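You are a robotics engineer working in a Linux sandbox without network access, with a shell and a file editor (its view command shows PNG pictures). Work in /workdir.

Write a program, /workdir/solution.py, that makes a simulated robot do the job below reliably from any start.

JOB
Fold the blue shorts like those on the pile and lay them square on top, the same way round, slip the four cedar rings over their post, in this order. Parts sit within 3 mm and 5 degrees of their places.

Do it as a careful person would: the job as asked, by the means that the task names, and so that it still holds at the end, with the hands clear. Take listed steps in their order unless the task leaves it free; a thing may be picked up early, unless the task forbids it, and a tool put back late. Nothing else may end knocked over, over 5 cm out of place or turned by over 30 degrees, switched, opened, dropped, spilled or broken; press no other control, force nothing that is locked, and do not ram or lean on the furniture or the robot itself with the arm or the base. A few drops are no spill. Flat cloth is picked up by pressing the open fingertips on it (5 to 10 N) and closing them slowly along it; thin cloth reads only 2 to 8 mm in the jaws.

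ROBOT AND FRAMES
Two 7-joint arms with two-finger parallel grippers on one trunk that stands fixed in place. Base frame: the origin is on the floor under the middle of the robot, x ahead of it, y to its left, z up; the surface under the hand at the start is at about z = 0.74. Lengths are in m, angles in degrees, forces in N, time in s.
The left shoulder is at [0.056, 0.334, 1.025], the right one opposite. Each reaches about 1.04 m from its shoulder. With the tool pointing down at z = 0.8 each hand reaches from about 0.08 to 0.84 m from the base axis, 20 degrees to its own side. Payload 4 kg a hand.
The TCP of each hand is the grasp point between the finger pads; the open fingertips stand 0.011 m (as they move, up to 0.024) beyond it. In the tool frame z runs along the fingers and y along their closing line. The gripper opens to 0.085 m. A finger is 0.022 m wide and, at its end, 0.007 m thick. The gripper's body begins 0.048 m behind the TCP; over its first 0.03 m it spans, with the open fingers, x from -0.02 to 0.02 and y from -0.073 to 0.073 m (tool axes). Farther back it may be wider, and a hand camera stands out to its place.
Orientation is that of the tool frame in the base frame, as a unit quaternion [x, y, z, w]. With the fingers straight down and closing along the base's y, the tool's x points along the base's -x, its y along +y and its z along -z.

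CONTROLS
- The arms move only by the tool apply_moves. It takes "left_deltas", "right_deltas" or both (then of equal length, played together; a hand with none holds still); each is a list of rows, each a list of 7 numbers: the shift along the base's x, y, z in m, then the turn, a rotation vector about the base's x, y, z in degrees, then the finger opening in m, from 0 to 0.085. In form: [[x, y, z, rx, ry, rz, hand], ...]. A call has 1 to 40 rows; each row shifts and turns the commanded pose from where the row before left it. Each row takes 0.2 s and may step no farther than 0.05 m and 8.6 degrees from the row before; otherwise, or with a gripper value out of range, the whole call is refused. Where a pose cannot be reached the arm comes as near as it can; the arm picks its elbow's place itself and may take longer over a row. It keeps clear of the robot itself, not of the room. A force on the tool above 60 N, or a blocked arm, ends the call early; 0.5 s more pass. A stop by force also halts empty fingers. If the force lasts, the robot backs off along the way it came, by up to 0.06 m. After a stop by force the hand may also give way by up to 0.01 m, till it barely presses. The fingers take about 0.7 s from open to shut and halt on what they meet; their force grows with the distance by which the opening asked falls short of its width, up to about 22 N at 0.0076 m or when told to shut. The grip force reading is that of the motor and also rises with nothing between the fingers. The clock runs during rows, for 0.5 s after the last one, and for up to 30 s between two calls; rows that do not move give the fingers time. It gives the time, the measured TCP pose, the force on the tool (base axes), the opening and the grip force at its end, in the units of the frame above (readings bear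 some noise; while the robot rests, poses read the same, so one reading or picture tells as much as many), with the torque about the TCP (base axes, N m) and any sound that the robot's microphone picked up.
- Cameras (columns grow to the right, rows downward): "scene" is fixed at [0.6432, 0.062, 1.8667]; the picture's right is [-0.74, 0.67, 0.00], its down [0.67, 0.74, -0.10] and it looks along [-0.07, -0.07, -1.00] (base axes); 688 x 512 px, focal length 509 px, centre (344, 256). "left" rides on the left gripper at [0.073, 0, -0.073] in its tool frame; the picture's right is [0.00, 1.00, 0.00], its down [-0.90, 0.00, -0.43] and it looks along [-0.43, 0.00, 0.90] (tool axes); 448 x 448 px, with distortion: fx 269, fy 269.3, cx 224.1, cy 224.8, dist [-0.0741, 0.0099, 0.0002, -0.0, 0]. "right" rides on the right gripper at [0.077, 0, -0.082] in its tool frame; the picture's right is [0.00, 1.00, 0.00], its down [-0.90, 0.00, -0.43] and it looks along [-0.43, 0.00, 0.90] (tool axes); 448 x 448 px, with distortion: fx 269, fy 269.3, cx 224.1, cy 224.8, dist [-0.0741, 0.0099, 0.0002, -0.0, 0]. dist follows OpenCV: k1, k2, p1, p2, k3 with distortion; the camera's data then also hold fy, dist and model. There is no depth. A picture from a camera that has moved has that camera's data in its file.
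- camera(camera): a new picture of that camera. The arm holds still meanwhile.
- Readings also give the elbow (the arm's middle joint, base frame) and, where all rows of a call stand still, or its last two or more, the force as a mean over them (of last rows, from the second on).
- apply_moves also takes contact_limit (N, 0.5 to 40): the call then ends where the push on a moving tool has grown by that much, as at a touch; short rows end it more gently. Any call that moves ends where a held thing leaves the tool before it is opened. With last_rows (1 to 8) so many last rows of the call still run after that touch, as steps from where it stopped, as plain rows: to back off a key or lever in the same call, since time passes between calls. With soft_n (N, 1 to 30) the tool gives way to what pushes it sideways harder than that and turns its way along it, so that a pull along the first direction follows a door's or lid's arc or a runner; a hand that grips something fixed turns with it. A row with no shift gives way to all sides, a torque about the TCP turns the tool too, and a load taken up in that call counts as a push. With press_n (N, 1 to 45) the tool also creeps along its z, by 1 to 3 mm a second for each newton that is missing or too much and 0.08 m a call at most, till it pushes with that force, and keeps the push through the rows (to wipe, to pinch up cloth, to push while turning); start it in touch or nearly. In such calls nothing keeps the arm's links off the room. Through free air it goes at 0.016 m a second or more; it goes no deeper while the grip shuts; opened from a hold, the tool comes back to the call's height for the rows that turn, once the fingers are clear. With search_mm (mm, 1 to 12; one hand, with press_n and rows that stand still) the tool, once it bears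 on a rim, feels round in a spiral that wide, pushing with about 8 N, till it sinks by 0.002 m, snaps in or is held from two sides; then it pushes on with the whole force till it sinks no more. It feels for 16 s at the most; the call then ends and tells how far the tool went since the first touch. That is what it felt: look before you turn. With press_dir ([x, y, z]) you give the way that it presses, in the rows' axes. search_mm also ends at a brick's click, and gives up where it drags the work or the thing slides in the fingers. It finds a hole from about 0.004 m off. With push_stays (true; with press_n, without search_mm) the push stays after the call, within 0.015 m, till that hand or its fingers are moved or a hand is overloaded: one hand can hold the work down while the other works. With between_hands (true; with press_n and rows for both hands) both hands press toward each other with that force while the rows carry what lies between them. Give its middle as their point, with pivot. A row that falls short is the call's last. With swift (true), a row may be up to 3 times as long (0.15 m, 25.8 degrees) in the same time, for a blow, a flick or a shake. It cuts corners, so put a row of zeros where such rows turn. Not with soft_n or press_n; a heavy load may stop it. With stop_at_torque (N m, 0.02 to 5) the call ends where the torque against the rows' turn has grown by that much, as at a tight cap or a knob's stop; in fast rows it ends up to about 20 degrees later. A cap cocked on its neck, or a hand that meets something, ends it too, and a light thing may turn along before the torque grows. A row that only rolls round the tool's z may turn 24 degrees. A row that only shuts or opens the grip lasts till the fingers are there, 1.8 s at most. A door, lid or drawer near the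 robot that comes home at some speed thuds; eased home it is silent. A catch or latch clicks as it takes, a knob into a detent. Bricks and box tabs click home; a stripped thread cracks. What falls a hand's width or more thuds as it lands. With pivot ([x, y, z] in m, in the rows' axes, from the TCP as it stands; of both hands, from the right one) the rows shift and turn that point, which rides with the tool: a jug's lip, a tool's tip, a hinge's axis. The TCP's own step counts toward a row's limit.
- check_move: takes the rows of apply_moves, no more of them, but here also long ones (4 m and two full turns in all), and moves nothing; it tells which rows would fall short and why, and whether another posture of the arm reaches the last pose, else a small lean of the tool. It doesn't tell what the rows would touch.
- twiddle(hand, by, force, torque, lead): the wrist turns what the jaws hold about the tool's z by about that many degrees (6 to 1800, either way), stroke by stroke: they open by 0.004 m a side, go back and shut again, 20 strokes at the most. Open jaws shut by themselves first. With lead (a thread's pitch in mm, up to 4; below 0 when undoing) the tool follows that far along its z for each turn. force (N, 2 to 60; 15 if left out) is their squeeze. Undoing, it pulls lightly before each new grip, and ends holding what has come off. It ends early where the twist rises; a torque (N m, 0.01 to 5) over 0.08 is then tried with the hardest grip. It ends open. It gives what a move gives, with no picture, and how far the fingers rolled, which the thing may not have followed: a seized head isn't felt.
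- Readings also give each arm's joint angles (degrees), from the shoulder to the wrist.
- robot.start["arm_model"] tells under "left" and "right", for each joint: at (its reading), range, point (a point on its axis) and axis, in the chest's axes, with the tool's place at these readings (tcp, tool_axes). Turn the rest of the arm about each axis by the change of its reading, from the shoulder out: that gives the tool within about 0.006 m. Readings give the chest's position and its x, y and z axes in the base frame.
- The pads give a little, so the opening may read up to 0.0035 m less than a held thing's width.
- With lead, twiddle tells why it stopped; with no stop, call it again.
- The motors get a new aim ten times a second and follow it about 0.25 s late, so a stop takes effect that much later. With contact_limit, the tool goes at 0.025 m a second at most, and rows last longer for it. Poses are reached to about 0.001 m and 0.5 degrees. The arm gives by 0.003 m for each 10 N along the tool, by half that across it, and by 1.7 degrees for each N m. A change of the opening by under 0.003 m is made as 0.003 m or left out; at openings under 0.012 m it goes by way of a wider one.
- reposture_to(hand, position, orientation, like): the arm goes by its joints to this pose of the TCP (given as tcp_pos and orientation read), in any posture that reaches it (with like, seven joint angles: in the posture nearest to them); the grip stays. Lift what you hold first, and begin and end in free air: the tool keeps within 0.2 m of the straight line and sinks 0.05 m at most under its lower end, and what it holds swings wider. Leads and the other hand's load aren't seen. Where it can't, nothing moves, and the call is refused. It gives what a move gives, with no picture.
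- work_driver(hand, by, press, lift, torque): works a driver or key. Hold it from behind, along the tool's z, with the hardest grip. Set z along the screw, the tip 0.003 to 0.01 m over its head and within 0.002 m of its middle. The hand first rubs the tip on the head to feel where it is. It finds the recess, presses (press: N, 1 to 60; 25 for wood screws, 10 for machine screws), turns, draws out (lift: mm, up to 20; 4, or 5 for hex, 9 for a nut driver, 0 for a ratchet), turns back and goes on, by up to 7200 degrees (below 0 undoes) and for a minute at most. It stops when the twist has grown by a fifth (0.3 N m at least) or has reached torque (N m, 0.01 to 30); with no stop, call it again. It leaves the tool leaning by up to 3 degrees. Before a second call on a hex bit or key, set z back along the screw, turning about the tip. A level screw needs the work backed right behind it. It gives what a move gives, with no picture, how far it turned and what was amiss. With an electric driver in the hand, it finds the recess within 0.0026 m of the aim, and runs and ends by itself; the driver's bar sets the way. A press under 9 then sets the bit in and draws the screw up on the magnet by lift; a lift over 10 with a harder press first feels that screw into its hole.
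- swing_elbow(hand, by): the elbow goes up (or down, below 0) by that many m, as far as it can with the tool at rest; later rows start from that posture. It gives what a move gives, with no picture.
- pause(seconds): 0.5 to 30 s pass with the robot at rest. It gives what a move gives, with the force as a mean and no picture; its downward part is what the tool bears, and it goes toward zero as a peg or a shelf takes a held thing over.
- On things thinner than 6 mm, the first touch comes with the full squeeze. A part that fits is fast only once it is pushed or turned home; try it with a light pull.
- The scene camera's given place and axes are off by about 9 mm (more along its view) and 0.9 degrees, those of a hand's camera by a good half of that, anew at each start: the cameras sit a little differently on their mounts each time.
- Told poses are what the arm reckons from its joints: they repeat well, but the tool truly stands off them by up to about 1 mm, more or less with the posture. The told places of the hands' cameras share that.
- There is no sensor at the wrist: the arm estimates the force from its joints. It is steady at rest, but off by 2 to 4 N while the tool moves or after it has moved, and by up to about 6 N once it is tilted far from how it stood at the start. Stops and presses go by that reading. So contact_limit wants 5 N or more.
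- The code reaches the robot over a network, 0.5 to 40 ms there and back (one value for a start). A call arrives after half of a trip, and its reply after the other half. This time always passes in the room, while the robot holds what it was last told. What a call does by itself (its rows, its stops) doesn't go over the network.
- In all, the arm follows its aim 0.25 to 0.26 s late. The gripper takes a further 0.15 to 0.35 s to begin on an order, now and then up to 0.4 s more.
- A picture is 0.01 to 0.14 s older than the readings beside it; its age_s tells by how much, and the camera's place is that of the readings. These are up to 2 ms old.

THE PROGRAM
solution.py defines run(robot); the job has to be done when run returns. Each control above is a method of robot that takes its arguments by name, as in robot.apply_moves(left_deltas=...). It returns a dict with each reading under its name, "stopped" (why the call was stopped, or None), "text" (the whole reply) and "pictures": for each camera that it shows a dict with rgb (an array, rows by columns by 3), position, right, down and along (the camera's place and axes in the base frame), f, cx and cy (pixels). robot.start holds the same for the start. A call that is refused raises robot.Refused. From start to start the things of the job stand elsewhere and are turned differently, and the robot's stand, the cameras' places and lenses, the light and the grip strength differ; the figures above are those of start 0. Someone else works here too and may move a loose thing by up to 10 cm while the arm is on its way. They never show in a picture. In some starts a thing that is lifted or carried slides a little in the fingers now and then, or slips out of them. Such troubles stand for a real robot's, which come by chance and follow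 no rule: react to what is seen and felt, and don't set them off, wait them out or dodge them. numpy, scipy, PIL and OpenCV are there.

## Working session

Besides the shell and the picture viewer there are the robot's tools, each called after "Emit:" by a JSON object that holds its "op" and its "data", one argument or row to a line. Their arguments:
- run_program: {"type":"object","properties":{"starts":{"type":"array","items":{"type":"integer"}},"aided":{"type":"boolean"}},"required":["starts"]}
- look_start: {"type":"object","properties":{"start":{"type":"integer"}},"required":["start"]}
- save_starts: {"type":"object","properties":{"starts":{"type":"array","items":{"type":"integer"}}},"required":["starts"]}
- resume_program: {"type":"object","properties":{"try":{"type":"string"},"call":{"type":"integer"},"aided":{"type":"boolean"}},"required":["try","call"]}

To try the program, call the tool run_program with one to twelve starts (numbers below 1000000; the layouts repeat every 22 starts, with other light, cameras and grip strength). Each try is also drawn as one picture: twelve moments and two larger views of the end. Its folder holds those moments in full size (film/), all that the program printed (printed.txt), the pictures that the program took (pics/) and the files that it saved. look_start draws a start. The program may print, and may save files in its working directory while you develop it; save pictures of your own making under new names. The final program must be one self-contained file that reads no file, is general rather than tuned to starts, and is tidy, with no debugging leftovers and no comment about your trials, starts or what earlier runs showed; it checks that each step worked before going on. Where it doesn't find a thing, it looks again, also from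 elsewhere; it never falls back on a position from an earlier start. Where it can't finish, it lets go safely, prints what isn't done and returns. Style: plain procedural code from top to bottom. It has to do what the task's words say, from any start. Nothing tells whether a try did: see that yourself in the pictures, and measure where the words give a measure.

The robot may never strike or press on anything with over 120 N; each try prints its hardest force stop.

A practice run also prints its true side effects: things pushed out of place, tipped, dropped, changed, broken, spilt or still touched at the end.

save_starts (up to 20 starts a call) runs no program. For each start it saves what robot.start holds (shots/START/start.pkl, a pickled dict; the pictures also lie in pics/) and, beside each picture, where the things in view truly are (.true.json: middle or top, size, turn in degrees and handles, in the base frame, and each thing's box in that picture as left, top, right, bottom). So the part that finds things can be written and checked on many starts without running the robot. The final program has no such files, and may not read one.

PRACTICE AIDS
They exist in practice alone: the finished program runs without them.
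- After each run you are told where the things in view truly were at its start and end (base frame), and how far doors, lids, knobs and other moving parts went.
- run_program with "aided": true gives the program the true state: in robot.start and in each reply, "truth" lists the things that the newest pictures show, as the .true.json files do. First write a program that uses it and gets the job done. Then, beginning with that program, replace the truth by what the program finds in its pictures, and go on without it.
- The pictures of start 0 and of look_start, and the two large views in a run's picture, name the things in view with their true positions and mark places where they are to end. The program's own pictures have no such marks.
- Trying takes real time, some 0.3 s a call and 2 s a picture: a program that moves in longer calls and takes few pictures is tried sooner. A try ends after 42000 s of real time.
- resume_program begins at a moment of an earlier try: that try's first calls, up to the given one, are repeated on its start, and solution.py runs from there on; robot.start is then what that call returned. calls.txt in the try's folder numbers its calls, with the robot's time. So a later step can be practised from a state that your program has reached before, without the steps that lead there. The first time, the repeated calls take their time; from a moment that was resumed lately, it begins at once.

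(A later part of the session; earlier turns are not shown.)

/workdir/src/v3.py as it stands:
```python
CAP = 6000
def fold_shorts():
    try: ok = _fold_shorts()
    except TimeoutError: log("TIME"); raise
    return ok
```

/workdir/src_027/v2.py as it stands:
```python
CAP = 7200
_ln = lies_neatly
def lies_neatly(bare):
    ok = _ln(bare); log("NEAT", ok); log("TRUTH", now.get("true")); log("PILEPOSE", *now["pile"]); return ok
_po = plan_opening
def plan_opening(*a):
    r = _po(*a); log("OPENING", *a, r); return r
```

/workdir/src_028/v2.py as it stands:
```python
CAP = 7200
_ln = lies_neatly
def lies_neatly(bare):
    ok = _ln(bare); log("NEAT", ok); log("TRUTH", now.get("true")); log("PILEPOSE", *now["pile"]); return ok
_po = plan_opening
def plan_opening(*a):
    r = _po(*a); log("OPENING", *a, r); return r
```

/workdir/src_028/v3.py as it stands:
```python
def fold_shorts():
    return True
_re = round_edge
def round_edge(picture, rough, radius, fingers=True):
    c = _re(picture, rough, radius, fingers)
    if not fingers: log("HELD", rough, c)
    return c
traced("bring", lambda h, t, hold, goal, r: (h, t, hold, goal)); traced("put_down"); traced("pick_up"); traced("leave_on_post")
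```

```bash
cd /workdir; cat dry.py; cat src/r.py; ls -d /tmp/dry* dry* 2>/dev/null
```

```text
# whole program incl. survey, in the local model
import sys; sys.path.insert(0,'/workdir')
from lab import *
from fake import truth0
def job(st):
    d=f'/tmp/x_start{st}'; os.system(f'rm -rf {d}'); os.makedirs(d); os.chdir(d)
    m=module(); w=Sim(st,m,**KINDS[2]); x=pickle.load(open('/workdir/cache/heap3_3.pkl','rb')); put(w,x,m.at(np.array([t for t in truth0(st) if t['name']=='blue shorts'][0]['centre'])),w.A); m.MOST_STEPS=8
    fs=m.find_shorts; n=[0]
    def find(*a):
        n[0]+=1; o,q=w.pile; l=np.cross(UP,q); w.c.box(1,o+q*.13-l*.093+.74*UP,q,(.13,.093,.031),.004); w.c.box(2,o+q*.095-l*.145+.74*UP,q,(.095,.145,.03),.004)
        if n[0]==3: c,p,f=min(m.now['spreading'].values(),key=lambda c:c[0]); w.c.flat(p,-f); w.c.settle()
        return fs(*a)
    m.find_shorts=find; sl=m.slide
    def slide(*a): w.wipe=True; sl(*a); w.wipe=False; w.att[a[0]].clear()
    m.slide=slide; m.run(w); print(st,w.warn)
pmap(job,[int(a) for a in sys.argv[1:]])


# ---------------------------------------------------------------- moving rings and post

def stretch(hand, a, b):
    """How hard it is for a hand to carry a thing between two places without tipping it; over 0.1 it may not manage."""
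    a, b = span(a, shoulder(hand)), span(b, shoulder(hand))
    far = np.maximum(a, b)
    return 0.2 * over(far, 0.6) + 3 * (over(far, 0.92) + over(abs(a - b), 0.27) + over(0.35, np.minimum(a, b)))


def free_spot(thing, unwanted):
    """The hand and the spot that suit best for putting a thing aside; unwanted prices the spots."""
    spots = on_table(np.arange(0.07, 0.56, 0.02)[:, None], np.arange(-0.72, 0.73, 0.02)).reshape(-1, 3)
    free = (on_pile(spots, 0.07) == 0) & (span(spots, now["home"]) > 0.12)
    for neighbour in now["things"]:
        if neighbour is not thing:
            free &= span(spots, neighbour["place"]) > (0.085 if neighbour["kind"] == thing["kind"] else 0.12)
    cost = 10 * ~free + unwanted(spots) + 0.1 * span(spots, thing["place"]) + off_table(spots, 0.12)
    cost += 0.7 * np.minimum(*(stretch(hand, spots, now["home"]) for hand in HANDS))
    costs = np.array([cost + stretch(hand, spots, thing["place"]) + 5 * (span(spots, shoulder(hand)) > 0.92) for hand in HANDS])
    hand, k = np.unravel_index(costs.argmin(), costs.shape)
    return HANDS[hand], at(spots[k], RESTING)


def peek(place, rotation):
    """Where the tool, so turned, shows its camera a place just beyond the fingers."""
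    sight, camera = rotation.apply([[-0.1, 0, 1], [0.075, 0, -0.078]])
    return place - camera + sight * (TABLE + HOVER + camera[2] - place[2]) / sight[2]


def spot(picture, thing):
    """Where a picture shows a thing now, or None."""
    others = [t["place"] for t in every(thing["kind"]) if t is not thing]
    found = [p for p in wooden_things(picture, thing["place"], 0.25)[thing["kind"]] if all(span(p, o) > 0.025 for o in others)]
    return min(found, key=lambda p: span(p, thing["place"]), default=None)


def pick_up(hand, thing, goal):
    """Grip a ring or the post's pin, leaning enough to reach the goal as well."""
    ring = thing["kind"] == "ring"
    rest(other(hand))
    for twist in (0, 0, 0, 45, -45, 80):
        place = thing["place"]
        lean = max(lean_of(level(hand, at(p, TABLE + z), way(outward(hand, p) + 90))) for p in (place, goal) for z in (0.02, 0.12))
        rotation = level(hand, at(place, TABLE + 0.02), way(outward(hand, place) + 90 + ring * twist), lean)
        looking = reaching(hand, peek(place, rotation), rotation)
        travel(hand, peek(place, looking), looking)
        found = spot(photo(hand), thing)
        close = found is not None and span(found, place) < 0.025
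        found = spot(glance(hand, place, 0.45), thing) if found is None else found
        if found is None:
            return False
        thing["place"] = found
        if not close:
            continue
        width = 2 * RING_RADIUS if ring else 0.011
        grip = found - rotation.apply(UP) * (tip_length(width) - 0.010)
        grip[2] = found[2] - RING_THICKNESS / 2 + (0.002 if ring else 0.052) - tip_offset(rotation, width)[2]
        go(hand, grip + 0.07 * UP, rotation, 0.065)
        down = (not ring or go(hand, grip + 0.02 * UP)) and go(hand, grip, contact_limit=10)
        if down or ring and on_pile(found, -0.01) and go(hand, position(hand) + 0.005 * UP):
            go(hand, opening=max(width - 0.012, 0))
            if abs(gap(hand) - width) < 0.006:
                return True
            go(hand, opening=0.065)
        rise(hand)
    return False


def clearance(points, thing):
    """How high a thing has to be carried at these points to pass over everything else."""
    wider = (POST_RADIUS - RING_RADIUS) * (thing["kind"] == "post")
    cloth = np.vstack([now["shorts"][::8], placed(evenly(PILE, 0.02), *now["pile"])])
    apart = span(points[:, None], cloth).min(1) * (on_pile(points, 0) == 0)
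    apart = np.minimum(apart, over(span(points, now["shorts"].mean(0)), 0.08)) if len(now["shorts"]) else apart
    heights = [np.interp(apart - wider, (0.045, 0.08), (now["height"] + 0.045, 0.02))]
    slopes = {"ring": ((0.06, 0.08), (0.035, 0)), "post": ((0.055, 0.07, 0.11, 0.14), (0.1, 0.05, 0.05, 0))}
    heights += [np.interp(span(points, t["place"]) - wider, *slopes[t["kind"]]) for t in now["things"] if t is not thing]
    return np.max(heights, 0)


def route(hand, thing, start, end):
    """Points from start to end that keep to the open table, where a thing is carried low and a fall does it no harm."""
    spots = np.vstack([start, end, on_table(np.arange(-0.1, TABLE_DEPTH, 0.02)[:, None], np.arange(-0.8, 0.81, 0.02)).reshape(-1, 3)])
    far, tree = span(spots, shoulder(hand)), KDTree(spots[:, :2])
    toll = 1 + 150 * over(clearance(spots, thing), 0.02) + 200 * (off_table(spots, 0.09) + over(far, 0.9) + over(0.36, far))
    steps = tree.sparse_distance_matrix(tree, 0.046, output_type="coo_matrix")
    steps.data *= toll[steps.row] + toll[steps.col]
    onward, path = dijkstra(steps, indices=1, return_predecessors=True)[1], [0]
    while onward[path[-1]] >= 0:
        path.append(onward[path[-1]])
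    return spots[path]


def bring(hand, thing, hold, goal, rotation):
    """Carry a thing to a pose of the TCP; hold leads from the thing to the TCP. False if it does not arrive in the fingers."""
    first, path = orientation(hand), route(hand, thing, position(hand), goal)
    swings = wrap(outward(hand, path) - outward(hand, path[0]))
    swings += np.linspace(0, wrap(yaw_of(rotation) - yaw_of(first) - swings[-1]), len(path))
    path[:, 2] = RESTING + hold[2] + maximum_filter1d(clearance(path, thing), 3)
    points = [(p, reaching(hand, p, turn(UP, swing) * first)) for p, swing in zip(path, swings)]
    return move({hand: points + [(goal, rotation)]}) and gap(hand) > now["opening"][hand] + 0.005


def put_down(hand, thing, hold, goal):
    """Set a thing on the table, and let go of it."""
    roll = turn(UP, wrap(outward(hand, goal) - yaw_of(orientation(hand))))
    end = goal + roll.apply(hold)
    done = bring(hand, thing, hold, end + 0.012 * UP, roll * orientation(hand))
    if done:
        go(hand, end - 0.001 * UP, contact_limit=7)
        thing["place"] = goal
    go(hand, opening=0.065)
    rise(hand)
    return done


def shift(hand, thing, goal):
    """Move a thing across the table. If it is missed or lost, find everything again."""
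    if pick_up(hand, thing, goal):
        if thing["kind"] == "post" and not now["parked"]:
            now.update(home=thing["place"], parked=True)
        if put_down(hand, thing, position(hand) - thing["place"], goal):
            return True
    find_things([])
    return False


def in_the_way(points):
    """How much points lie where the pile will be moved along, or the shorts will be opened, spread, folded and carried."""
    deep = 20 * sum(on_pile(points, 0.09, part_way(now["pile"], now["berth"], part)) for part in (0, 0.5, 1))
    deep += 10 * over(0.3, span(points, now["shorts"].mean(0)))
    for plans, length, breadth, weight in (("spreading", 0.56, 0.38, 10), ("halving", 0.37, 0.33, 10), ("openings", 0.52, 0.36, 1.5)):
        for cost, place, forward in now[plans].values():
            if cost < min(plan[0] for plan in now[plans].values()) + 0.6:
                deep += weight * depth_in(points, place, forward, (-length, 0.14), (-breadth, breadth))
    return deep


def make_room():
    """Plan the work as if the table were clear, and put the post and the rings out of its way."""
    things = now["things"]
    now.update(home=every("post")[0]["place"], parked=False, things=[])
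    now["berth"] = choose_berth()
    plan_unfolding()
    now["things"] = things
    for attempt in range(12):
        for thing in now["things"]:
            hand, goal = free_spot(thing, in_the_way)
            if in_the_way(thing["place"]) > in_the_way(goal) + 0.04:
                shift(hand, thing, goal)
                break


def covered(place):
    """Whether the shorts were left on the table, on or right beside a place."""
    rim = now["shorts"][:, :2].astype(np.float32)
    return len(rim) > 0 and cv2.pointPolygonTest(rim, tuple(float(v) for v in place[:2]), True) > -POST_RADIUS


def return_post():
    """Put the post back where it stood, once no ring lies there."""
    find_things([])
    for attempt in range(8):
        if not every("post"):
            return False
        post = every("post")[0]
        hand = min(HANDS, key=lambda hand: stretch(hand, post["place"], now["home"]))
        if not now["parked"] or span(post["place"], now["home"]) < 0.015:
            return True
        if covered(now["home"]):
            return False
        ring = next((ring for ring in every("ring") if span(ring["place"], now["home"]) < 0.075), None)
        if ring:
            hand, goal = free_spot(ring, lambda spots: 0)
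            shift(hand, ring, goal)
        elif shift(hand, post, now["home"]):
            found = spot(glance(hand, now["home"], 0.3), post)
            if found is None:
                find_things([])
            else:
                post["place"] = found
    return False


def thread(hand, ring, post):
    """Slip one ring over the post. One that has slid in the fingers or will not go on is put back on the table."""
    if not pick_up(hand, ring, post["place"]):
        return False
    roll = turn(UP, wrap(outward(hand, post["place"]) - yaw_of(orientation(hand))))
    rotation, hold = roll * orientation(hand), roll.apply(position(hand) - ring["place"])
    held = bring(hand, ring, hold, peek(post["place"], rotation), rotation)
    for nudge in 0.002 * np.array([0, 1, 1, 1, 1])[:, None] * way(outward(hand, post["place"]) + np.array([0, 180, 0, 90, 270])):
        if not held:
            break
        picture = photo(hand)
        found, expected = spot(picture, post), post["place"]
        centre = round_edge(picture, position(hand) - hold, RING_RADIUS, fingers=False)
        if found is None or centre is not None and span(centre, position(hand) - hold) > 0.006:
            break
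        post["place"] = found
        if span(found, expected) < 0.02:
            offset = (hold if centre is None else position(hand) - centre) + nudge
            seat = TABLE + max((now["threaded"] + 1.7) * RING_THICKNESS, 0.04)
            if go(hand, at(found, TABLE + POST_HEIGHT + 0.016) + offset, rotation):
                go(hand, at(found, seat) + offset, contact_limit=7)
            if gap(hand) > 0.035 and (position(hand) - hold)[2] < TABLE + POST_HEIGHT - 0.011:
                return leave_on_post(hand, ring, post)
        held = move({hand: [(at(position(hand), TABLE + HOVER),), (peek(found, rotation), rotation)]}) and gap(hand) > 0.035
    if gap(hand) > 0.035:
        put_down(hand, ring, hold, ring["place"])
    rise(hand)
    return False


def leave_on_post(hand, ring, post):
    """Let go of a ring, and see that the post still stands in its place with no new ring beside it."""
    rotation = orientation(hand)
    go(hand, opening=0.065)
    rise(hand)
    now["things"] = [thing for thing in now["things"] if thing is not ring]
    travel(hand, peek(post["place"], rotation), rotation)
    picture = photo(hand)
    after = spot(picture, post)
    done = after is not None and span(after, post["place"]) < 0.015 and spot(picture, dict(post, kind="ring")) is None
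    now["threaded"] += done
    return done


def thread_rings():
    """Slip all rings over the post; one that no hand can take there directly is first put on a better spot."""
    failures = 0
    for attempt in range(20):
        if not every("ring"):
            now["things"] = list_things(scan())
            now["threaded"] = min(now["threaded"], 4 - len(every("ring")))
        if not every("ring") or not every("post") or failures > 7:
            break
        post = every("post")[0]
        now["home"] = post["place"]
        ring = sorted(every("ring"), key=lambda ring: span(ring["place"], post["place"]))[failures % len(every("ring"))]
        hand = min(HANDS, key=lambda hand: stretch(hand, ring["place"], post["place"]))
        if stretch(hand, ring["place"], post["place"]) > 0.1 or ring["place"][2] > RESTING + 0.01:
            hand, goal = free_spot(ring, lambda spots: 10 * (np.minimum(*(stretch(h, spots, post["place"]) for h in HANDS)) > 0.07))
            failures += not shift(hand, ring, goal)
        elif not thread(hand, ring, post):
            failures += 1
            now["threaded"] = 4 - len(every("ring")) if find_things([]) else now["threaded"]
    return now["threaded"] == 4
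/tmp/dry.txt
dry.py
```

```bash
cd /workdir; grep -n -A25 "> return_post" /tmp/x_start10/log.txt | cut -c1-260 | head -60; grep -n "^VIEW" /tmp/x_start10/log.txt | tail -3 | cut -c1-300
```

```text
293:> return_post real=140
294-< list_things []
295-< list_things [{'kind': 'ring', 'place': [0.342, -0.513, 0.748]}, {'kind': 'ring', 'place': [0.092, -0.848, 0.748]}, {'kind': 'ring', 'place': [0.003, -0.9, 0.748]}]
296-< list_things [{'kind': 'post', 'place': [0.667, -0.773, 0.747]}, {'kind': 'ring', 'place': [0.003, -0.9, 0.748]}, {'kind': 'ring', 'place': [0.342, -0.513, 0.748]}, {'kind': 'ring', 'place': [0.092, -0.848, 0.748]}, {'kind': 'ring', 'place': [0.583, -0.85
297-< return_post False
298-> thread_rings real=142
299-> thread real=142 right {'kind': 'ring', 'place': [0.583, -0.857, 0.748]} {'kind': 'post', 'place': [0.667, -0.773, 0.747]}
300-< spot [0.583, -0.857, 0.748]
301-   move t=607.7 real=143 r:[0.582, -0.856, 0.834] lean8 F[0.0, 0.0, 0.0] g0.065 
302-   move t=608.6 real=143 r:[0.582, -0.856, 0.784] lean8 F[0.0, 0.0, 0.0] g0.065 
303-   move t=609.3 real=143 r:[0.582, -0.856, 0.764] lean8 F[0.0, 0.0, 0.0] g0.065 
304-   move t=610.0 real=143 r:[0.582, -0.856, 0.764] lean8 F[0.0, 0.0, 0.0] g0.042 
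305-   move t=612.5 real=143 r:[0.608, -0.73, 0.9] lean8 F[0.0, 0.0, 0.0] g0.042 
306-< spot [0.667, -0.772, 0.747]
307-   move t=613.4 real=143 r:[0.667, -0.772, 0.858] lean8 F[0.0, 0.0, 0.0] g0.042 
308-   move t=614.3 real=143 r:[0.667, -0.772, 0.797] lean8 F[0.0, 0.0, 0.0] g0.042 
309-   move t=615.0 real=143 r:[0.667, -0.772, 0.797] lean8 F[0.0, 0.0, 0.0] g0.065 
310-   move t=616.1 real=143 r:[0.667, -0.772, 0.9] lean10 F[0.0, 0.0, 0.0] g0.085 
311-< spot [0.667, -0.772, 0.747]
312-< spot None
313-< thread True
314-> shift real=143 right {'kind': 'ring', 'place': [0.342, -0.513, 0.748]} [0.484, -0.56, 0.747]
315-< spot [0.342, -0.513, 0.748]
316-   move t=623.0 real=143 r:[0.342, -0.513, 0.834] lean0 F[0.0, 0.0, 0.0] g0.065 
317-   move t=623.9 real=143 r:[0.342, -0.513, 0.784] lean0 F[0.0, 0.0, 0.0] g0.065 
318-   move t=624.6 real=143 r:[0.342, -0.513, 0.764] lean0 F[0.0, 0.0, 0.0] g0.065 
271:VIEW 19 pic 79 0.069 {'own_corners': None, 'neck': None, 'top_z': None, 'lies_open': None}
280:VIEW 20 pic 80 0.069 {'own_corners': None, 'neck': None, 'top_z': None, 'lies_open': None}
289:VIEW 21 pic 81 0.069 {'own_corners': None, 'neck': None, 'top_z': None, 'lies_open': None}
```

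```bash
cd /workdir; rm -rf src_030; cp -r src src_030; ./all.sh src/d.py src/v2.py src/v3.py; python -c "import ast;ast.parse(open('solution.py').read())"
```

```text
(no output)
```

Emit:
{"op": "run_program", "data": {
  "starts": [6008,6009,6013,6016,6019,6020,6026,6030,6031,6035,6038,6041],
  "aided": true
}}

```text
start 6008: the program ran to its end; ended at 782 s after 290 calls; force stops 0; side effects: garden shorts pile was pushed out of place; picture: runs/030_start6008/film.png
truly, at the start (base frame, m): blue shorts middle [0.514, 0.619, 0.766], its own corners (two of the hem, then the upper outer ends) [[0.484, 0.694, 0.741], [0.607, 0.568, 0.741], [0.503, 0.623, 0.761], [0.519, 0.651, 0.768]], the middle of its top edge [0.497, 0.699, 0.764], 21% lying open; ring post middle [0.364, 0.749, 0.782], turned -136.0 degrees; cedar ring middle [0.288, 0.811, 0.747], turned -44.0 degrees; cedar ring middle [0.238, 0.725, 0.747], turned 93.0 degrees; cedar ring middle [0.647, 0.221, 0.747], turned 126.0 degrees; cedar ring middle [0.818, 0.164, 0.747], turned 125.0 degrees
truly, at the end (base frame, m): blue shorts middle [0.575, 0.473, 0.763], its own corners (two of the hem, then the upper outer ends) [[0.503, 0.496, 0.741], [0.42, 0.606, 0.747], [0.663, 0.371, 0.741], [0.733, 0.366, 0.741]], the middle of its top edge [0.7, 0.427, 0.747], 28% lying open; ring post middle [0.173, 0.855, 0.782], turned -112.0 degrees; cedar ring middle [0.242, 0.755, 0.747], turned 95.0 degrees; cedar ring middle [0.331, 0.893, 0.747], turned -159.0 degrees; cedar ring middle [0.244, 0.951, 0.747], turned -150.0 degrees
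EXC

start 6009: the program ran to its end; ended at 734 s after 285 calls; force stops 0; side effects: garden shorts pile was pushed out of place; picture: runs/030_start6009/film.png
truly, at the start (base frame, m): blue shorts middle [0.6, -0.447, 0.766], its own corners (two of the hem, then the upper outer ends) [[0.673, -0.414, 0.741], [0.553, -0.542, 0.741], [0.604, -0.436, 0.761], [0.632, -0.451, 0.768]], the middle of its top edge [0.679, -0.426, 0.764], 21% lying open; ring post middle [0.862, -0.115, 0.782], turned 4.0 degrees; cedar ring middle [0.729, -0.23, 0.747], turned -39.0 degrees; cedar ring middle [0.73, -0.105, 0.747], turned 137.0 degrees; cedar ring middle [0.451, -0.578, 0.747], turned -150.0 degrees; cedar ring middle [0.176, -0.706, 0.747], turned 61.0 degrees
truly, at the end (base frame, m): blue shorts middle [0.764, -0.337, 0.744], its own corners (two of the hem, then the upper outer ends) [[0.894, -0.245, 0.741], [0.607, -0.092, 0.637], [0.56, -0.5, 0.77], [0.855, -0.579, 0.751]], the middle of its top edge [0.706, -0.546, 0.741], 74% lying open; ring post middle [0.703, -0.816, 0.782], turned -49.0 degrees; cedar ring middle [0.616, -0.902, 0.747], turned -91.0 degrees; cedar ring middle [0.545, -0.972, 0.747], turned 60.0 degrees; cedar ring middle [0.051, -0.931, 0.747], turned 151.0 degrees; cedar ring middle [0.122, -1.001, 0.747], turned 50.0 degrees; folded shorts middle [0.44, -0.631, 0.764], turned -77.0 degrees
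EXC

start 6013: the program ran to its end; ended at 725 s after 266 calls; force stops 0; side effects: garden shorts pile was pushed out of place; picture: runs/030_start6013/film.png
truly, at the start (base frame, m): blue shorts middle [0.505, 0.635, 0.766], its own corners (two of the hem, then the upper outer ends) [[0.471, 0.709, 0.741], [0.601, 0.589, 0.741], [0.494, 0.64, 0.761], [0.508, 0.668, 0.768]], the middle of its top edge [0.483, 0.715, 0.764], 21% lying open; ring post middle [0.126, 0.746, 0.782], turned -104.0 degrees; cedar ring middle [0.249, 0.66, 0.747], turned -2.0 degrees; cedar ring middle [0.274, 0.776, 0.747], turned -45.0 degrees; cedar ring middle [0.54, 0.373, 0.747], turned -67.0 degrees; cedar ring middle [0.585, 0.211, 0.747], turned -70.0 degrees
truly, at the end (base frame, m): blue shorts middle [0.531, 0.524, 0.747], its own corners (two of the hem, then the upper outer ends) [[0.687, 0.603, 0.741], [0.418, 0.871, 0.755], [0.285, 0.414, 0.751], [0.577, 0.259, 0.745]], the middle of its top edge [0.424, 0.342, 0.743], 75% lying open; ring post middle [0.126, 0.746, 0.782], turned -104.0 degrees; cedar ring middle [0.119, 0.869, 0.747], turned 13.0 degrees; cedar ring middle [0.276, 0.909, 0.747], turned -38.0 degrees; cedar ring middle [0.204, 0.839, 0.747], turned 0.0 degrees; cedar ring middle [0.035, 0.899, 0.747], turned 40.0 degrees
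EXC

start 6016: the program ran to its end; ended at 712 s after 281 calls; force stops 0; side effects: garden shorts pile was pushed out of place; picture: runs/030_start6016/film.png
truly, at the start (base frame, m): blue shorts middle [0.517, -0.508, 0.766], its own corners (two of the hem, then the upper outer ends) [[0.57, -0.448, 0.741], [0.513, -0.614, 0.741], [0.516, -0.496, 0.761], [0.548, -0.498, 0.768]], the middle of its top edge [0.581, -0.457, 0.764], 21% lying open; ring post middle [0.764, -0.334, 0.782], turned 92.0 degrees; cedar ring middle [0.615, -0.188, 0.747], turned -102.0 degrees; cedar ring middle [0.724, -0.197, 0.747], turned 117.0 degrees; cedar ring middle [0.342, -0.513, 0.747], turned -31.0 degrees; cedar ring middle [0.092, -0.848, 0.747], turned -116.0 degrees
truly, at the end (base frame, m): blue shorts middle [0.781, -0.309, 0.749], its own corners (two of the hem, then the upper outer ends) [[0.463, -0.346, 0.753], [0.762, -0.638, 0.751], [1.061, -0.288, 0.757], [0.823, -0.055, 0.746]], the middle of its top edge [0.947, -0.178, 0.741], 67% lying open; ring post middle [0.592, -0.83, 0.782], turned 49.0 degrees; cedar ring middle [0.125, -0.769, 0.747], turned 178.0 degrees; cedar ring middle [0.69, -0.757, 0.747], turned 71.0 degrees; cedar ring middle [0.013, -0.911, 0.747], turned -93.0 degrees; cedar ring middle [0.092, -0.848, 0.747], turned -116.0 degrees
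EXC

start 6019: the program ran to its end; ended at 775 s after 293 calls; force stops 0; side effects: garden shorts pile was pushed out of place; picture: runs/030_start6019/film.png
truly, at the start (base frame, m): blue shorts middle [0.564, 0.532, 0.766], its own corners (two of the hem, then the upper outer ends) [[0.516, 0.597, 0.741], [0.667, 0.506, 0.741], [0.552, 0.534, 0.761], [0.561, 0.564, 0.768]], the middle of its top edge [0.527, 0.606, 0.764], 21% lying open; ring post middle [0.263, 0.916, 0.782], turned -98.0 degrees; cedar ring middle [0.299, 0.79, 0.747], turned -150.0 degrees; cedar ring middle [0.287, 0.652, 0.747], turned 84.0 degrees; cedar ring middle [0.638, 0.212, 0.747], turned 120.0 degrees; cedar ring middle [0.832, 0.059, 0.747], turned -141.0 degrees
truly, at the end (base frame, m): blue shorts middle [0.552, 0.567, 0.757], its own corners (two of the hem, then the upper outer ends) [[0.562, 0.773, 0.756], [0.329, 0.602, 0.753], [0.713, 0.414, 0.746], [0.608, 0.459, 0.741]], the middle of its top edge [0.558, 0.443, 0.744], 43% lying open; ring post middle [0.175, 0.831, 0.782], turned -92.0 degrees; cedar ring middle [0.231, 0.716, 0.747], turned -147.0 degrees; cedar ring middle [0.077, 0.901, 0.747], turned 117.0 degrees; cedar ring middle [0.007, 0.973, 0.747], turned -133.0 degrees; cedar ring middle [0.15, 0.97, 0.747], turned -39.0 degrees
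EXC

start 6020: the program ran to its end; ended at 755 s after 283 calls; force stops 0; side effects: garden shorts pile was pushed out of place; picture: runs/030_start6020/film.png
truly, at the start (base frame, m): blue shorts middle [0.595, 0.501, 0.766], its own corners (two of the hem, then the upper outer ends) [[0.565, 0.575, 0.741], [0.689, 0.45, 0.741], [0.584, 0.505, 0.761], [0.6, 0.533, 0.768]], the middle of its top edge [0.577, 0.581, 0.764], 21% lying open; ring post middle [0.405, 0.7, 0.782], turned -164.0 degrees; cedar ring middle [0.295, 0.58, 0.747], turned 172.0 degrees; cedar ring middle [0.349, 0.821, 0.747], turned -31.0 degrees; cedar ring middle [0.756, 0.406, 0.747], turned 129.0 degrees; cedar ring middle [0.565, 0.268, 0.747], turned 0.0 degrees
truly, at the end (base frame, m): blue shorts middle [0.569, 0.531, 0.746], its own corners (two of the hem, then the upper outer ends) [[0.302, 0.555, 0.741], [0.63, 0.895, 0.755], [0.846, 0.464, 0.743], [0.584, 0.251, 0.759]], the middle of its top edge [0.732, 0.364, 0.741], 86% lying open; ring post middle [0.229, 0.769, 0.782], turned -141.0 degrees; cedar ring middle [0.101, 0.815, 0.747], turned -140.0 degrees; cedar ring middle [0.09, 0.914, 0.747], turned -3.0 degrees; cedar ring middle [0.175, 0.884, 0.747], turned -158.0 degrees; cedar ring middle [0.273, 0.896, 0.747], turned 77.0 degrees
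EXC

start 6026: the program ran to its end; ended at 690 s after 276 calls; force stops 0; side effects: garden shorts pile was pushed out of place; picture: runs/030_start6026/film.png
truly, at the start (base frame, m): blue shorts middle [0.595, -0.546, 0.766], its own corners (two of the hem, then the upper outer ends) [[0.67, -0.514, 0.741], [0.546, -0.64, 0.741], [0.6, -0.535, 0.761], [0.627, -0.55, 0.768]], the middle of its top edge [0.675, -0.527, 0.764], 21% lying open; ring post middle [0.927, -0.315, 0.782], turned -23.0 degrees; cedar ring middle [0.708, -0.173, 0.747], turned -179.0 degrees; cedar ring middle [0.768, -0.435, 0.747], turned -169.0 degrees; cedar ring middle [0.32, -0.523, 0.747], turned 12.0 degrees; cedar ring middle [0.145, -0.681, 0.747], turned 107.0 degrees
truly, at the end (base frame, m): blue shorts middle [0.721, -0.383, 0.753], its own corners (two of the hem, then the upper outer ends) [[1.038, -0.275, 0.762], [0.668, -0.064, 0.752], [0.503, -0.425, 0.77], [0.773, -0.561, 0.743]], the middle of its top edge [0.637, -0.513, 0.744], 66% lying open; ring post middle [0.252, -1.002, 0.782], turned -97.0 degrees; cedar ring middle [0.11, -1.003, 0.747], turned 81.0 degrees; cedar ring middle [0.336, -1.086, 0.747], turned 129.0 degrees; cedar ring middle [0.899, 0.074, 0.747], turned 67.0 degrees; cedar ring middle [0.145, -0.681, 0.747], turned 107.0 degrees
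EXC

start 6030: the program ran to its end; ended at 802 s after 303 calls; force stops 0; side effects: garden shorts pile was pushed out of place; picture: runs/030_start6030/film.png
truly, at the start (base frame, m): blue shorts middle [0.514, 0.619, 0.766], its own corners (two of the hem, then the upper outer ends) [[0.484, 0.694, 0.741], [0.607, 0.568, 0.741], [0.503, 0.623, 0.761], [0.519, 0.651, 0.768]], the middle of its top edge [0.497, 0.699, 0.764], 21% lying open; ring post middle [0.364, 0.749, 0.782], turned -136.0 degrees; cedar ring middle [0.288, 0.811, 0.747], turned -44.0 degrees; cedar ring middle [0.238, 0.725, 0.747], turned 93.0 degrees; cedar ring middle [0.647, 0.221, 0.747], turned 126.0 degrees; cedar ring middle [0.818, 0.164, 0.747], turned 125.0 degrees
truly, at the end (base frame, m): blue shorts middle [0.56, 0.621, 0.747], its own corners (two of the hem, then the upper outer ends) [[0.784, 0.632, 0.741], [0.541, 0.998, 0.748], [0.313, 0.59, 0.743], [0.527, 0.332, 0.751]], the middle of its top edge [0.406, 0.47, 0.747], 80% lying open; ring post middle [0.175, 0.857, 0.782], turned -112.0 degrees; cedar ring middle [0.274, 0.928, 0.747], turned -36.0 degrees; cedar ring middle [0.076, 0.927, 0.747], turned 116.0 degrees; cedar ring middle [0.161, 0.984, 0.747], turned -143.0 degrees; cedar ring middle [0.358, 0.982, 0.747], turned -140.0 degrees
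EXC

start 6031: the program ran to its end; ended at 733 s after 287 calls; force stops 0; side effects: garden shorts pile was pushed out of place; picture: runs/030_start6031/film.png
truly, at the start (base frame, m): blue shorts middle [0.6, -0.447, 0.766], its own corners (two of the hem, then the upper outer ends) [[0.673, -0.414, 0.741], [0.553, -0.542, 0.741], [0.604, -0.436, 0.761], [0.632, -0.451, 0.768]], the middle of its top edge [0.679, -0.426, 0.764], 21% lying open; ring post middle [0.862, -0.115, 0.782], turned 4.0 degrees; cedar ring middle [0.729, -0.23, 0.747], turned -39.0 degrees; cedar ring middle [0.73, -0.105, 0.747], turned 137.0 degrees; cedar ring middle [0.451, -0.578, 0.747], turned -150.0 degrees; cedar ring middle [0.176, -0.706, 0.747], turned 61.0 degrees; folded shorts middle [0.326, -0.866, 0.764], turned -137.0 degrees
truly, at the end (base frame, m): blue shorts middle [0.812, -0.298, 0.757], its own corners (two of the hem, then the upper outer ends) [[0.948, -0.124, 0.773], [0.854, -0.164, 0.761], [0.654, -0.391, 0.752], [0.775, -0.494, 0.746]], the middle of its top edge [0.743, -0.47, 0.753], 33% lying open; ring post middle [0.668, -0.815, 0.782], turned -50.0 degrees; cedar ring middle [0.364, -1.131, 0.747], turned -114.0 degrees; cedar ring middle [0.438, -1.064, 0.747], turned 55.0 degrees; cedar ring middle [0.057, -0.931, 0.747], turned 151.0 degrees; cedar ring middle [0.127, -1.005, 0.747], turned 51.0 degrees
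EXC

start 6035: the program ran to its end; ended at 703 s after 275 calls; force stops 0; side effects: garden shorts pile was pushed out of place; picture: runs/030_start6035/film.png
truly, at the start (base frame, m): blue shorts middle [0.505, 0.635, 0.766], its own corners (two of the hem, then the upper outer ends) [[0.471, 0.709, 0.741], [0.601, 0.589, 0.741], [0.494, 0.64, 0.761], [0.508, 0.668, 0.768]], the middle of its top edge [0.483, 0.715, 0.764], 21% lying open; ring post middle [0.126, 0.746, 0.782], turned -104.0 degrees; cedar ring middle [0.249, 0.66, 0.747], turned -2.0 degrees; cedar ring middle [0.274, 0.776, 0.747], turned -45.0 degrees; cedar ring middle [0.54, 0.373, 0.747], turned -67.0 degrees; cedar ring middle [0.585, 0.211, 0.747], turned -70.0 degrees
truly, at the end (base frame, m): blue shorts middle [0.703, 0.544, 0.751], its own corners (two of the hem, then the upper outer ends) [[0.747, 0.845, 0.755], [0.375, 0.572, 0.754], [0.721, 0.353, 0.746], [0.954, 0.424, 0.767]], the middle of its top edge [0.867, 0.442, 0.744], 61% lying open; cedar ring middle [0.128, 0.878, 0.747], turned 21.0 degrees; cedar ring middle [0.241, 0.935, 0.747], turned -35.0 degrees; cedar ring middle [0.212, 0.85, 0.747], turned 0.0 degrees; cedar ring middle [0.028, 0.893, 0.747], turned 36.0 degrees
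EXC

start 6038: the program ran to its end; ended at 709 s after 264 calls; force stops 0; side effects: garden shorts pile was pushed out of place; picture: runs/030_start6038/film.png
truly, at the start (base frame, m): blue shorts middle [0.517, -0.508, 0.766], its own corners (two of the hem, then the upper outer ends) [[0.57, -0.448, 0.741], [0.513, -0.614, 0.741], [0.516, -0.496, 0.761], [0.548, -0.498, 0.768]], the middle of its top edge [0.581, -0.457, 0.764], 21% lying open; ring post middle [0.764, -0.334, 0.782], turned 92.0 degrees; cedar ring middle [0.615, -0.188, 0.747], turned -102.0 degrees; cedar ring middle [0.724, -0.197, 0.747], turned 117.0 degrees; cedar ring middle [0.342, -0.513, 0.747], turned -31.0 degrees; cedar ring middle [0.092, -0.848, 0.747], turned -116.0 degrees
truly, at the end (base frame, m): blue shorts middle [0.72, -0.388, 0.756], its own corners (two of the hem, then the upper outer ends) [[0.832, -0.566, 0.743], [0.905, -0.26, 0.748], [0.517, -0.278, 0.745], [0.622, -0.458, 0.741]], the middle of its top edge [0.575, -0.332, 0.748], 56% lying open; ring post middle [0.591, -0.821, 0.782], turned 49.0 degrees; cedar ring middle [0.025, -0.917, 0.747], turned 159.0 degrees; cedar ring middle [0.137, -0.775, 0.747], turned 25.0 degrees; cedar ring middle [-0.074, -0.934, 0.747], turned -101.0 degrees; cedar ring middle [0.092, -0.848, 0.747], turned -116.0 degrees
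EXC

start 6041: the program ran to its end; ended at 801 s after 325 calls; force stops 0; side effects: garden shorts pile was pushed out of place; picture: runs/030_start6041/film.png
truly, at the start (base frame, m): blue shorts middle [0.564, 0.532, 0.766], its own corners (two of the hem, then the upper outer ends) [[0.516, 0.597, 0.741], [0.667, 0.506, 0.741], [0.552, 0.534, 0.761], [0.561, 0.564, 0.768]], the middle of its top edge [0.527, 0.606, 0.764], 21% lying open; ring post middle [0.263, 0.916, 0.782], turned -98.0 degrees; cedar ring middle [0.299, 0.79, 0.747], turned -150.0 degrees; cedar ring middle [0.287, 0.652, 0.747], turned 84.0 degrees; cedar ring middle [0.638, 0.212, 0.747], turned 120.0 degrees; cedar ring middle [0.832, 0.059, 0.747], turned -141.0 degrees
truly, at the end (base frame, m): blue shorts middle [0.602, 0.57, 0.749], its own corners (two of the hem, then the upper outer ends) [[0.665, 0.301, 0.741], [0.739, 0.763, 0.741], [0.374, 0.728, 0.756], [0.432, 0.383, 0.755]], the middle of its top edge [0.403, 0.545, 0.744], 68% lying open; ring post middle [0.143, 0.906, 0.782], turned -87.0 degrees; cedar ring middle [0.029, 0.96, 0.747], turned -120.0 degrees; cedar ring middle [0.201, 0.793, 0.747], turned 102.0 degrees; cedar ring middle [0.198, 1.019, 0.747], turned -149.0 degrees; cedar ring middle [0.353, 1.005, 0.747], turned -55.0 degrees
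EXC
```

```bash
cd /workdir; export OMP_NUM_THREADS=1; cat ops.py | head -40; python ops.py 030; cat nv.py | head -50
```

```text
# one line per run: the operations and their outcome
import sys,glob,re
for d in sorted(glob.glob(f'/workdir/runs/{sys.argv[1]}_*'),key=lambda d:int(d.split('start')[-1])):
    out=[]
    try: L=open(d+'/log.txt').read().split('\n')
    except Exception: continue
    for l in L:
        g=re.match(r'> (open_out|spread|halve|fold_across|stack|take_up|fetch|slide) real=(\d+)',l)
        if g: out.append(f"{g[1][:5]}@{int(g[2])//60}")
        g=re.match(r'VIEW (\d+) pic \d+ (\S+)',l)
        if g: out.append(f"[{g[1]}]")
        g=re.match(r'< tauten ([\d.]+)',l)
        if g: out.append('w'+g[1][1:4])
        if l.startswith('< grip False'): out.append('MISS')
        if l.startswith('< lay False'): out.append('SLIP')
        if 'Traceback' in l: out.append('EXC')
        if 'TRAVEL!' in l: out.append('T!')
        if 'MOVE!' in l and out and 'contact' not in l: out.append('!')
    print(d.split('start')[-1],*out)
6008 [1] [2] [3] [4] [5] open_@13 ! w.44 [6] sprea@23 ! w.31 [7] halve@30 slide@30 slide@31 w.43 [8] take_@39 ! [9] open_@44 ! w.35 [10] open_@52 w.46 [11] open_@60 ! w.35 [12] open_@68 fetch@68 [13] open_@71 fetch@71 [14] sprea@76 ! w.30 [15] halve@88 slide@88 slide@88 w.43 [16] [17] stack@97 ! ! [18] take_@109 ! [19] EXC
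6009 [1] [2] [3] open_@11 ! w.41 ! ! [4] ! ! [5] [6] [7] [8] sprea@25 ! w.29 [9] halve@30 slide@30 slide@31 ! w.4 [10] take_@39 ! [11] open_@45 w.47 [12] open_@54 w.47 [13] open_@63 ! w.40 [14] open_@73 ! w.46 ! ! [15] sprea@85 ! w.30 [16] open_@93 w.47 [17] open_@99 ! w.45 [18] EXC
6013 [1] [2] ! [3] [4] [5] [6] open_@13 ! w.42 [7] sprea@23 ! w.31 [8] halve@30 slide@30 slide@31 ! w.43 [9] take_@38 ! [10] open_@42 w.47 [11] open_@51 w.48 [12] open_@58 ! ! w.44 ! [13] open_@68 w.47 [14] sprea@78 ! w.31 [15] halve@88 slide@88 slide@89 ! w.43 SLIP [16] open_@96 ! w.44 [17] EXC
6016 [1] [2] [3] open_@11 ! w.40 ! ! [4] ! ! [5] [6] [7] sprea@23 ! w.28 [8] halve@28 slide@28 slide@29 ! w.36 [9] [10] stack@36 ! ! [11] take_@48 ! [12] open_@53 ! w.37 [13] open_@61 w.47 [14] open_@68 w.47 [15] open_@77 ! w.41 [16] open_@88 ! w.45 [17] open_@95 w.51 [18] EXC
6019 [1] [2] [3] [4] [5] [6] [7] open_@14 ! w.25 SLIP [8] open_@21 ! w.25 [9] open_@27 ! w.43 [10] open_@34 fetch@34 [11] open_@37 w.47 [12] open_@45 w.47 [13] open_@53 ! w.43 [14] open_@61 ! w.43 [15] sprea@70 ! w.30 [16] halve@81 slide@81 slide@82 ! w.39 [17] [18] stack@91 ! ! [19] take_@105 [20] EXC
6020 [1] [2] ! ! ! [3] ! ! [4] ! ! [5] [6] [7] [8] open_@16 ! w.42 [9] open_@26 ! w.40 [10] sprea@32 w.32 [11] halve@39 slide@39 slide@39 ! w.37 [12] [13] stack@49 ! ! [14] take_@62 [15] open_@68 w.46 [16] open_@78 ! ! w.37 [17] open_@89 w.47 [18] sprea@96 ! w.30 [19] EXC
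6026 [1] [2] [3] open_@12 ! w.41 ! ! [4] ! ! [5] [6] [7] [8] sprea@27 ! w.27 [9] halve@32 slide@32 slide@33 ! w.36 [10] [11] stack@40 ! ! [12] take_@52 ! [13] open_@59 w.47 [14] open_@70 w.47 [15] open_@84 ! w.43 [16] open_@92 fetch@92 [17] open_@95 w.47 [18] EXC
6030 [1] [2] ! [3] [4] [5] open_@16 ! w.42 [6] sprea@26 ! w.31 [7] halve@33 slide@33 slide@34 ! w.42 [8] take_@44 ! ! [9] open_@45 ! w.42 [10] open_@53 w.47 [11] open_@62 w.50 [12] open_@67 w.47 [13] open_@77 ! w.42 [14] open_@88 fetch@88 [15] open_@90 ! w.41 [16] open_@97 ! w.45 [17] EXC
6031 [1] [2] [3] open_@12 ! w.40 ! [4] ! [5] [6] [7] [8] sprea@26 ! w.27 [9] halve@32 slide@32 slide@32 ! ! w.37 [10] [11] stack@39 ! ! [12] take_@53 ! [13] open_@59 ! w.44 [14] open_@66 ! w.38 [15] open_@77 fetch@77 [16] sprea@81 ! w.28 [17] halve@90 slide@90 slide@91 ! ! w.39 [18] take_@100 ! [19] EXC
6035 [1] [2] ! [3] [4] [5] [6] open_@13 ! w.43 [7] sprea@24 w.32 [8] halve@30 slide@30 slide@31 ! w.43 [9] [10] stack@39 ! [11] take_@52 ! ! [12] take_@57 ! [13] open_@64 ! w.30 [14] open_@74 w.47 [15] open_@85 w.47 [16] open_@92 w.47 [17] open_@99 fetch@99 [18] EXC
6038 [1] [2] [3] open_@12 ! w.40 ! [4] ! [5] [6] [7] sprea@24 ! w.28 [8] halve@30 slide@30 slide@31 w.43 [9] [10] stack@40 ! ! [11] take_@52 [12] open_@58 w.47 [13] open_@66 w.47 [14] open_@76 w.47 [15] open_@88 ! w.41 [16] sprea@96 ! w.20 [17] EXC
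6041 [1] [2] [3] [4] [5] [6] [7] [8] [9] [10] [11] open_@18 ! w.37 [12] sprea@27 ! w.31 [13] open_@34 fetch@34 [14] open_@38 fetch@38 [15] open_@41 fetch@41 [16] open_@44 fetch@44 [17] take_@48 [18] open_@53 ! w.29 [19] open_@62 w.47 [20] sprea@72 MISS [21] sprea@76 w.32 [22] open_@87 fetch@87 [23] open_@90 fetch@90 ! [24] open_@93 w.46 [25] EXC
# every judged stack of a run: strip before, and the top view after, in the pile's frame, with the judge's numbers
import sys,re,glob,pickle,cv2,numpy as np
from fake import module
from multiprocessing import Pool
def job(d):
    m=module(); L=open(d+'/log.txt').read().split('\n'); out=[]; m.now.update(pickle.load(open(d+'/world.pkl','rb')))
    def view(k):
        z=np.load(f'{d}/v{k:02d}.npz'); P=m.grid(z['origin']+[.6,.6,0],.6,m.CELL); return m.read_cloth(P,z['rgb'].astype(np.float32),z['mask']>0)
    def draw(v,o,a,rx,ry,S=1000):
        X=np.arange(rx[1],rx[0],-1/S); Y=np.arange(*ry,1/S); P=m.placed(np.stack(np.broadcast_arrays(X[:,None],Y[None,:]),-1),o,a)
        s=v['shade']; hp=s-cv2.GaussianBlur(s,(0,0),4); g=np.clip(150+hp*300+(s-np.median(s[v['mask']>0]))*130,0,255); g[v['mask']==0]=235; v['g']=g
        return cv2.cvtColor(m.sample(v,'g',P).astype(np.uint8),cv2.COLOR_GRAY2BGR),lambda p:np.round(np.c_[(p[:,1]-ry[0])*S,(rx[1]-p[:,0])*S]).astype(np.int32)
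    for i,l in enumerate(L):
        if l.startswith('PILEPOSE'):
            o,a=[np.array(eval(x)) for x in re.findall(r'\[.*?\]',l)]; V=[x for x in L[:i] if x.startswith('VIEW')][-1].split(); k=int(V[1]); v=view(k); bare=view(k-1); band=m.find_band(v)
            loc=lambda p:(p-o)@np.c_[a,-m.leftward(a)]
            E=loc(v['edge']); B=loc(bare['edge']); box=lambda E:np.round(1000*np.r_[-E[:,0].min(),E[:,0].max()-.26,-E[:,1].min(),E[:,1].max()-.294]).astype(int)
            beyond=np.minimum(np.c_[-E,E-(.26,.294)].max(1),m.sample(bare,'distance',v['edge'])); sl=np.hypot(*np.gradient(cv2.GaussianBlur(v['shade'],(0,0),1.5)))
            cr=sl[m.depth_in(v['points'],o,a,(.03,.2),(-.19,-.05))>0].mean()
            name=f"{d.split('start')[-1]}/{k}"
            txt=f"{name:8} {L[i-2][5]} seen n/f/l/r {box(E)} bare {box(B)} beyond {beyond.max()*1000:.0f} crease {cr:.3f} band {band is not None and round(1000*(loc(band)[:,0].mean()+.04-.26))}"
            im,px=draw(v,o,a,(-.06,.33),(-.05,.35),800); cv2.polylines(im,[px(m.PILE)],True,(0,0,255),1)
            if band is not None: cv2.polylines(im,[px(loc(band))],False,(0,200,0),1)
            cv2.putText(im,name+' '+L[i-2][5],(2,14),0,.5,(200,0,0),1,cv2.LINE_AA)
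            st=[x for x in L[:i] if x.startswith('> stack')][-1]; o2,a2=[np.array(eval(x)) for x in re.findall(r'\[.*?\]',st)[:2]]
            im2,px=draw(view(k-2),o2,a2,(-.26,.29),(-.04,.33),800*.39/.55); cv2.polylines(im2,[px(m.HALVED)],True,(0,0,255),1)
            out.append((txt,np.hstack([cv2.resize(im2,(210,312)),cv2.resize(im,(320,312))])))
    return out
if __name__=='__main__':
    D=sorted(sum((glob.glob(f'runs/{a}*') for a in sys.argv[1:]),[]))
    with Pool(2) as p: R=sum(p.map(job,D,1),[])
    print(*[r[0] for r in R],sep='\n'); ims=[r[1] for r in R]; ims+=[ims[0]*0]*(-len(ims)%3); cv2.imwrite('v/a.png',np.vstack([np.hstack(ims[k:k+3]) for k in range(0,len(ims),3)]))
```

```bash
cd /workdir; export OMP_NUM_THREADS=1; python nv.py 030
```

```text
6008/18  F seen n/f/l/r [ 4 14  4  1] bare [11  7  7  6] beyond 13 crease 0.023 band -13
6016/11  F seen n/f/l/r [15 63 73 -1] bare [6 5 5 4] beyond 70 crease 0.012 band -20
6019/19  F seen n/f/l/r [15  4 15  7] bare [ 6 10  6 12] beyond 10 crease 0.020 band -12
6020/14  F seen n/f/l/r [ 8 32 61  0] bare [23  4  5  5] beyond 57 crease 0.017 band -34
6026/12  F seen n/f/l/r [21  5 39 -1] bare [ 7 10  5  3] beyond 37 crease 0.019 band -10
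6031/12  F seen n/f/l/r [20 37 26  2] bare [6 9 9 3] beyond 30 crease 0.017 band -20
6035/11  F seen n/f/l/r [ 3 51 54  0] bare [5 2 4 4] beyond 52 crease 0.026 band -6
6038/11  F seen n/f/l/r [ 7 64 60 -2] bare [ 8 17 23  2] beyond 58 crease 0.012 band -15
```

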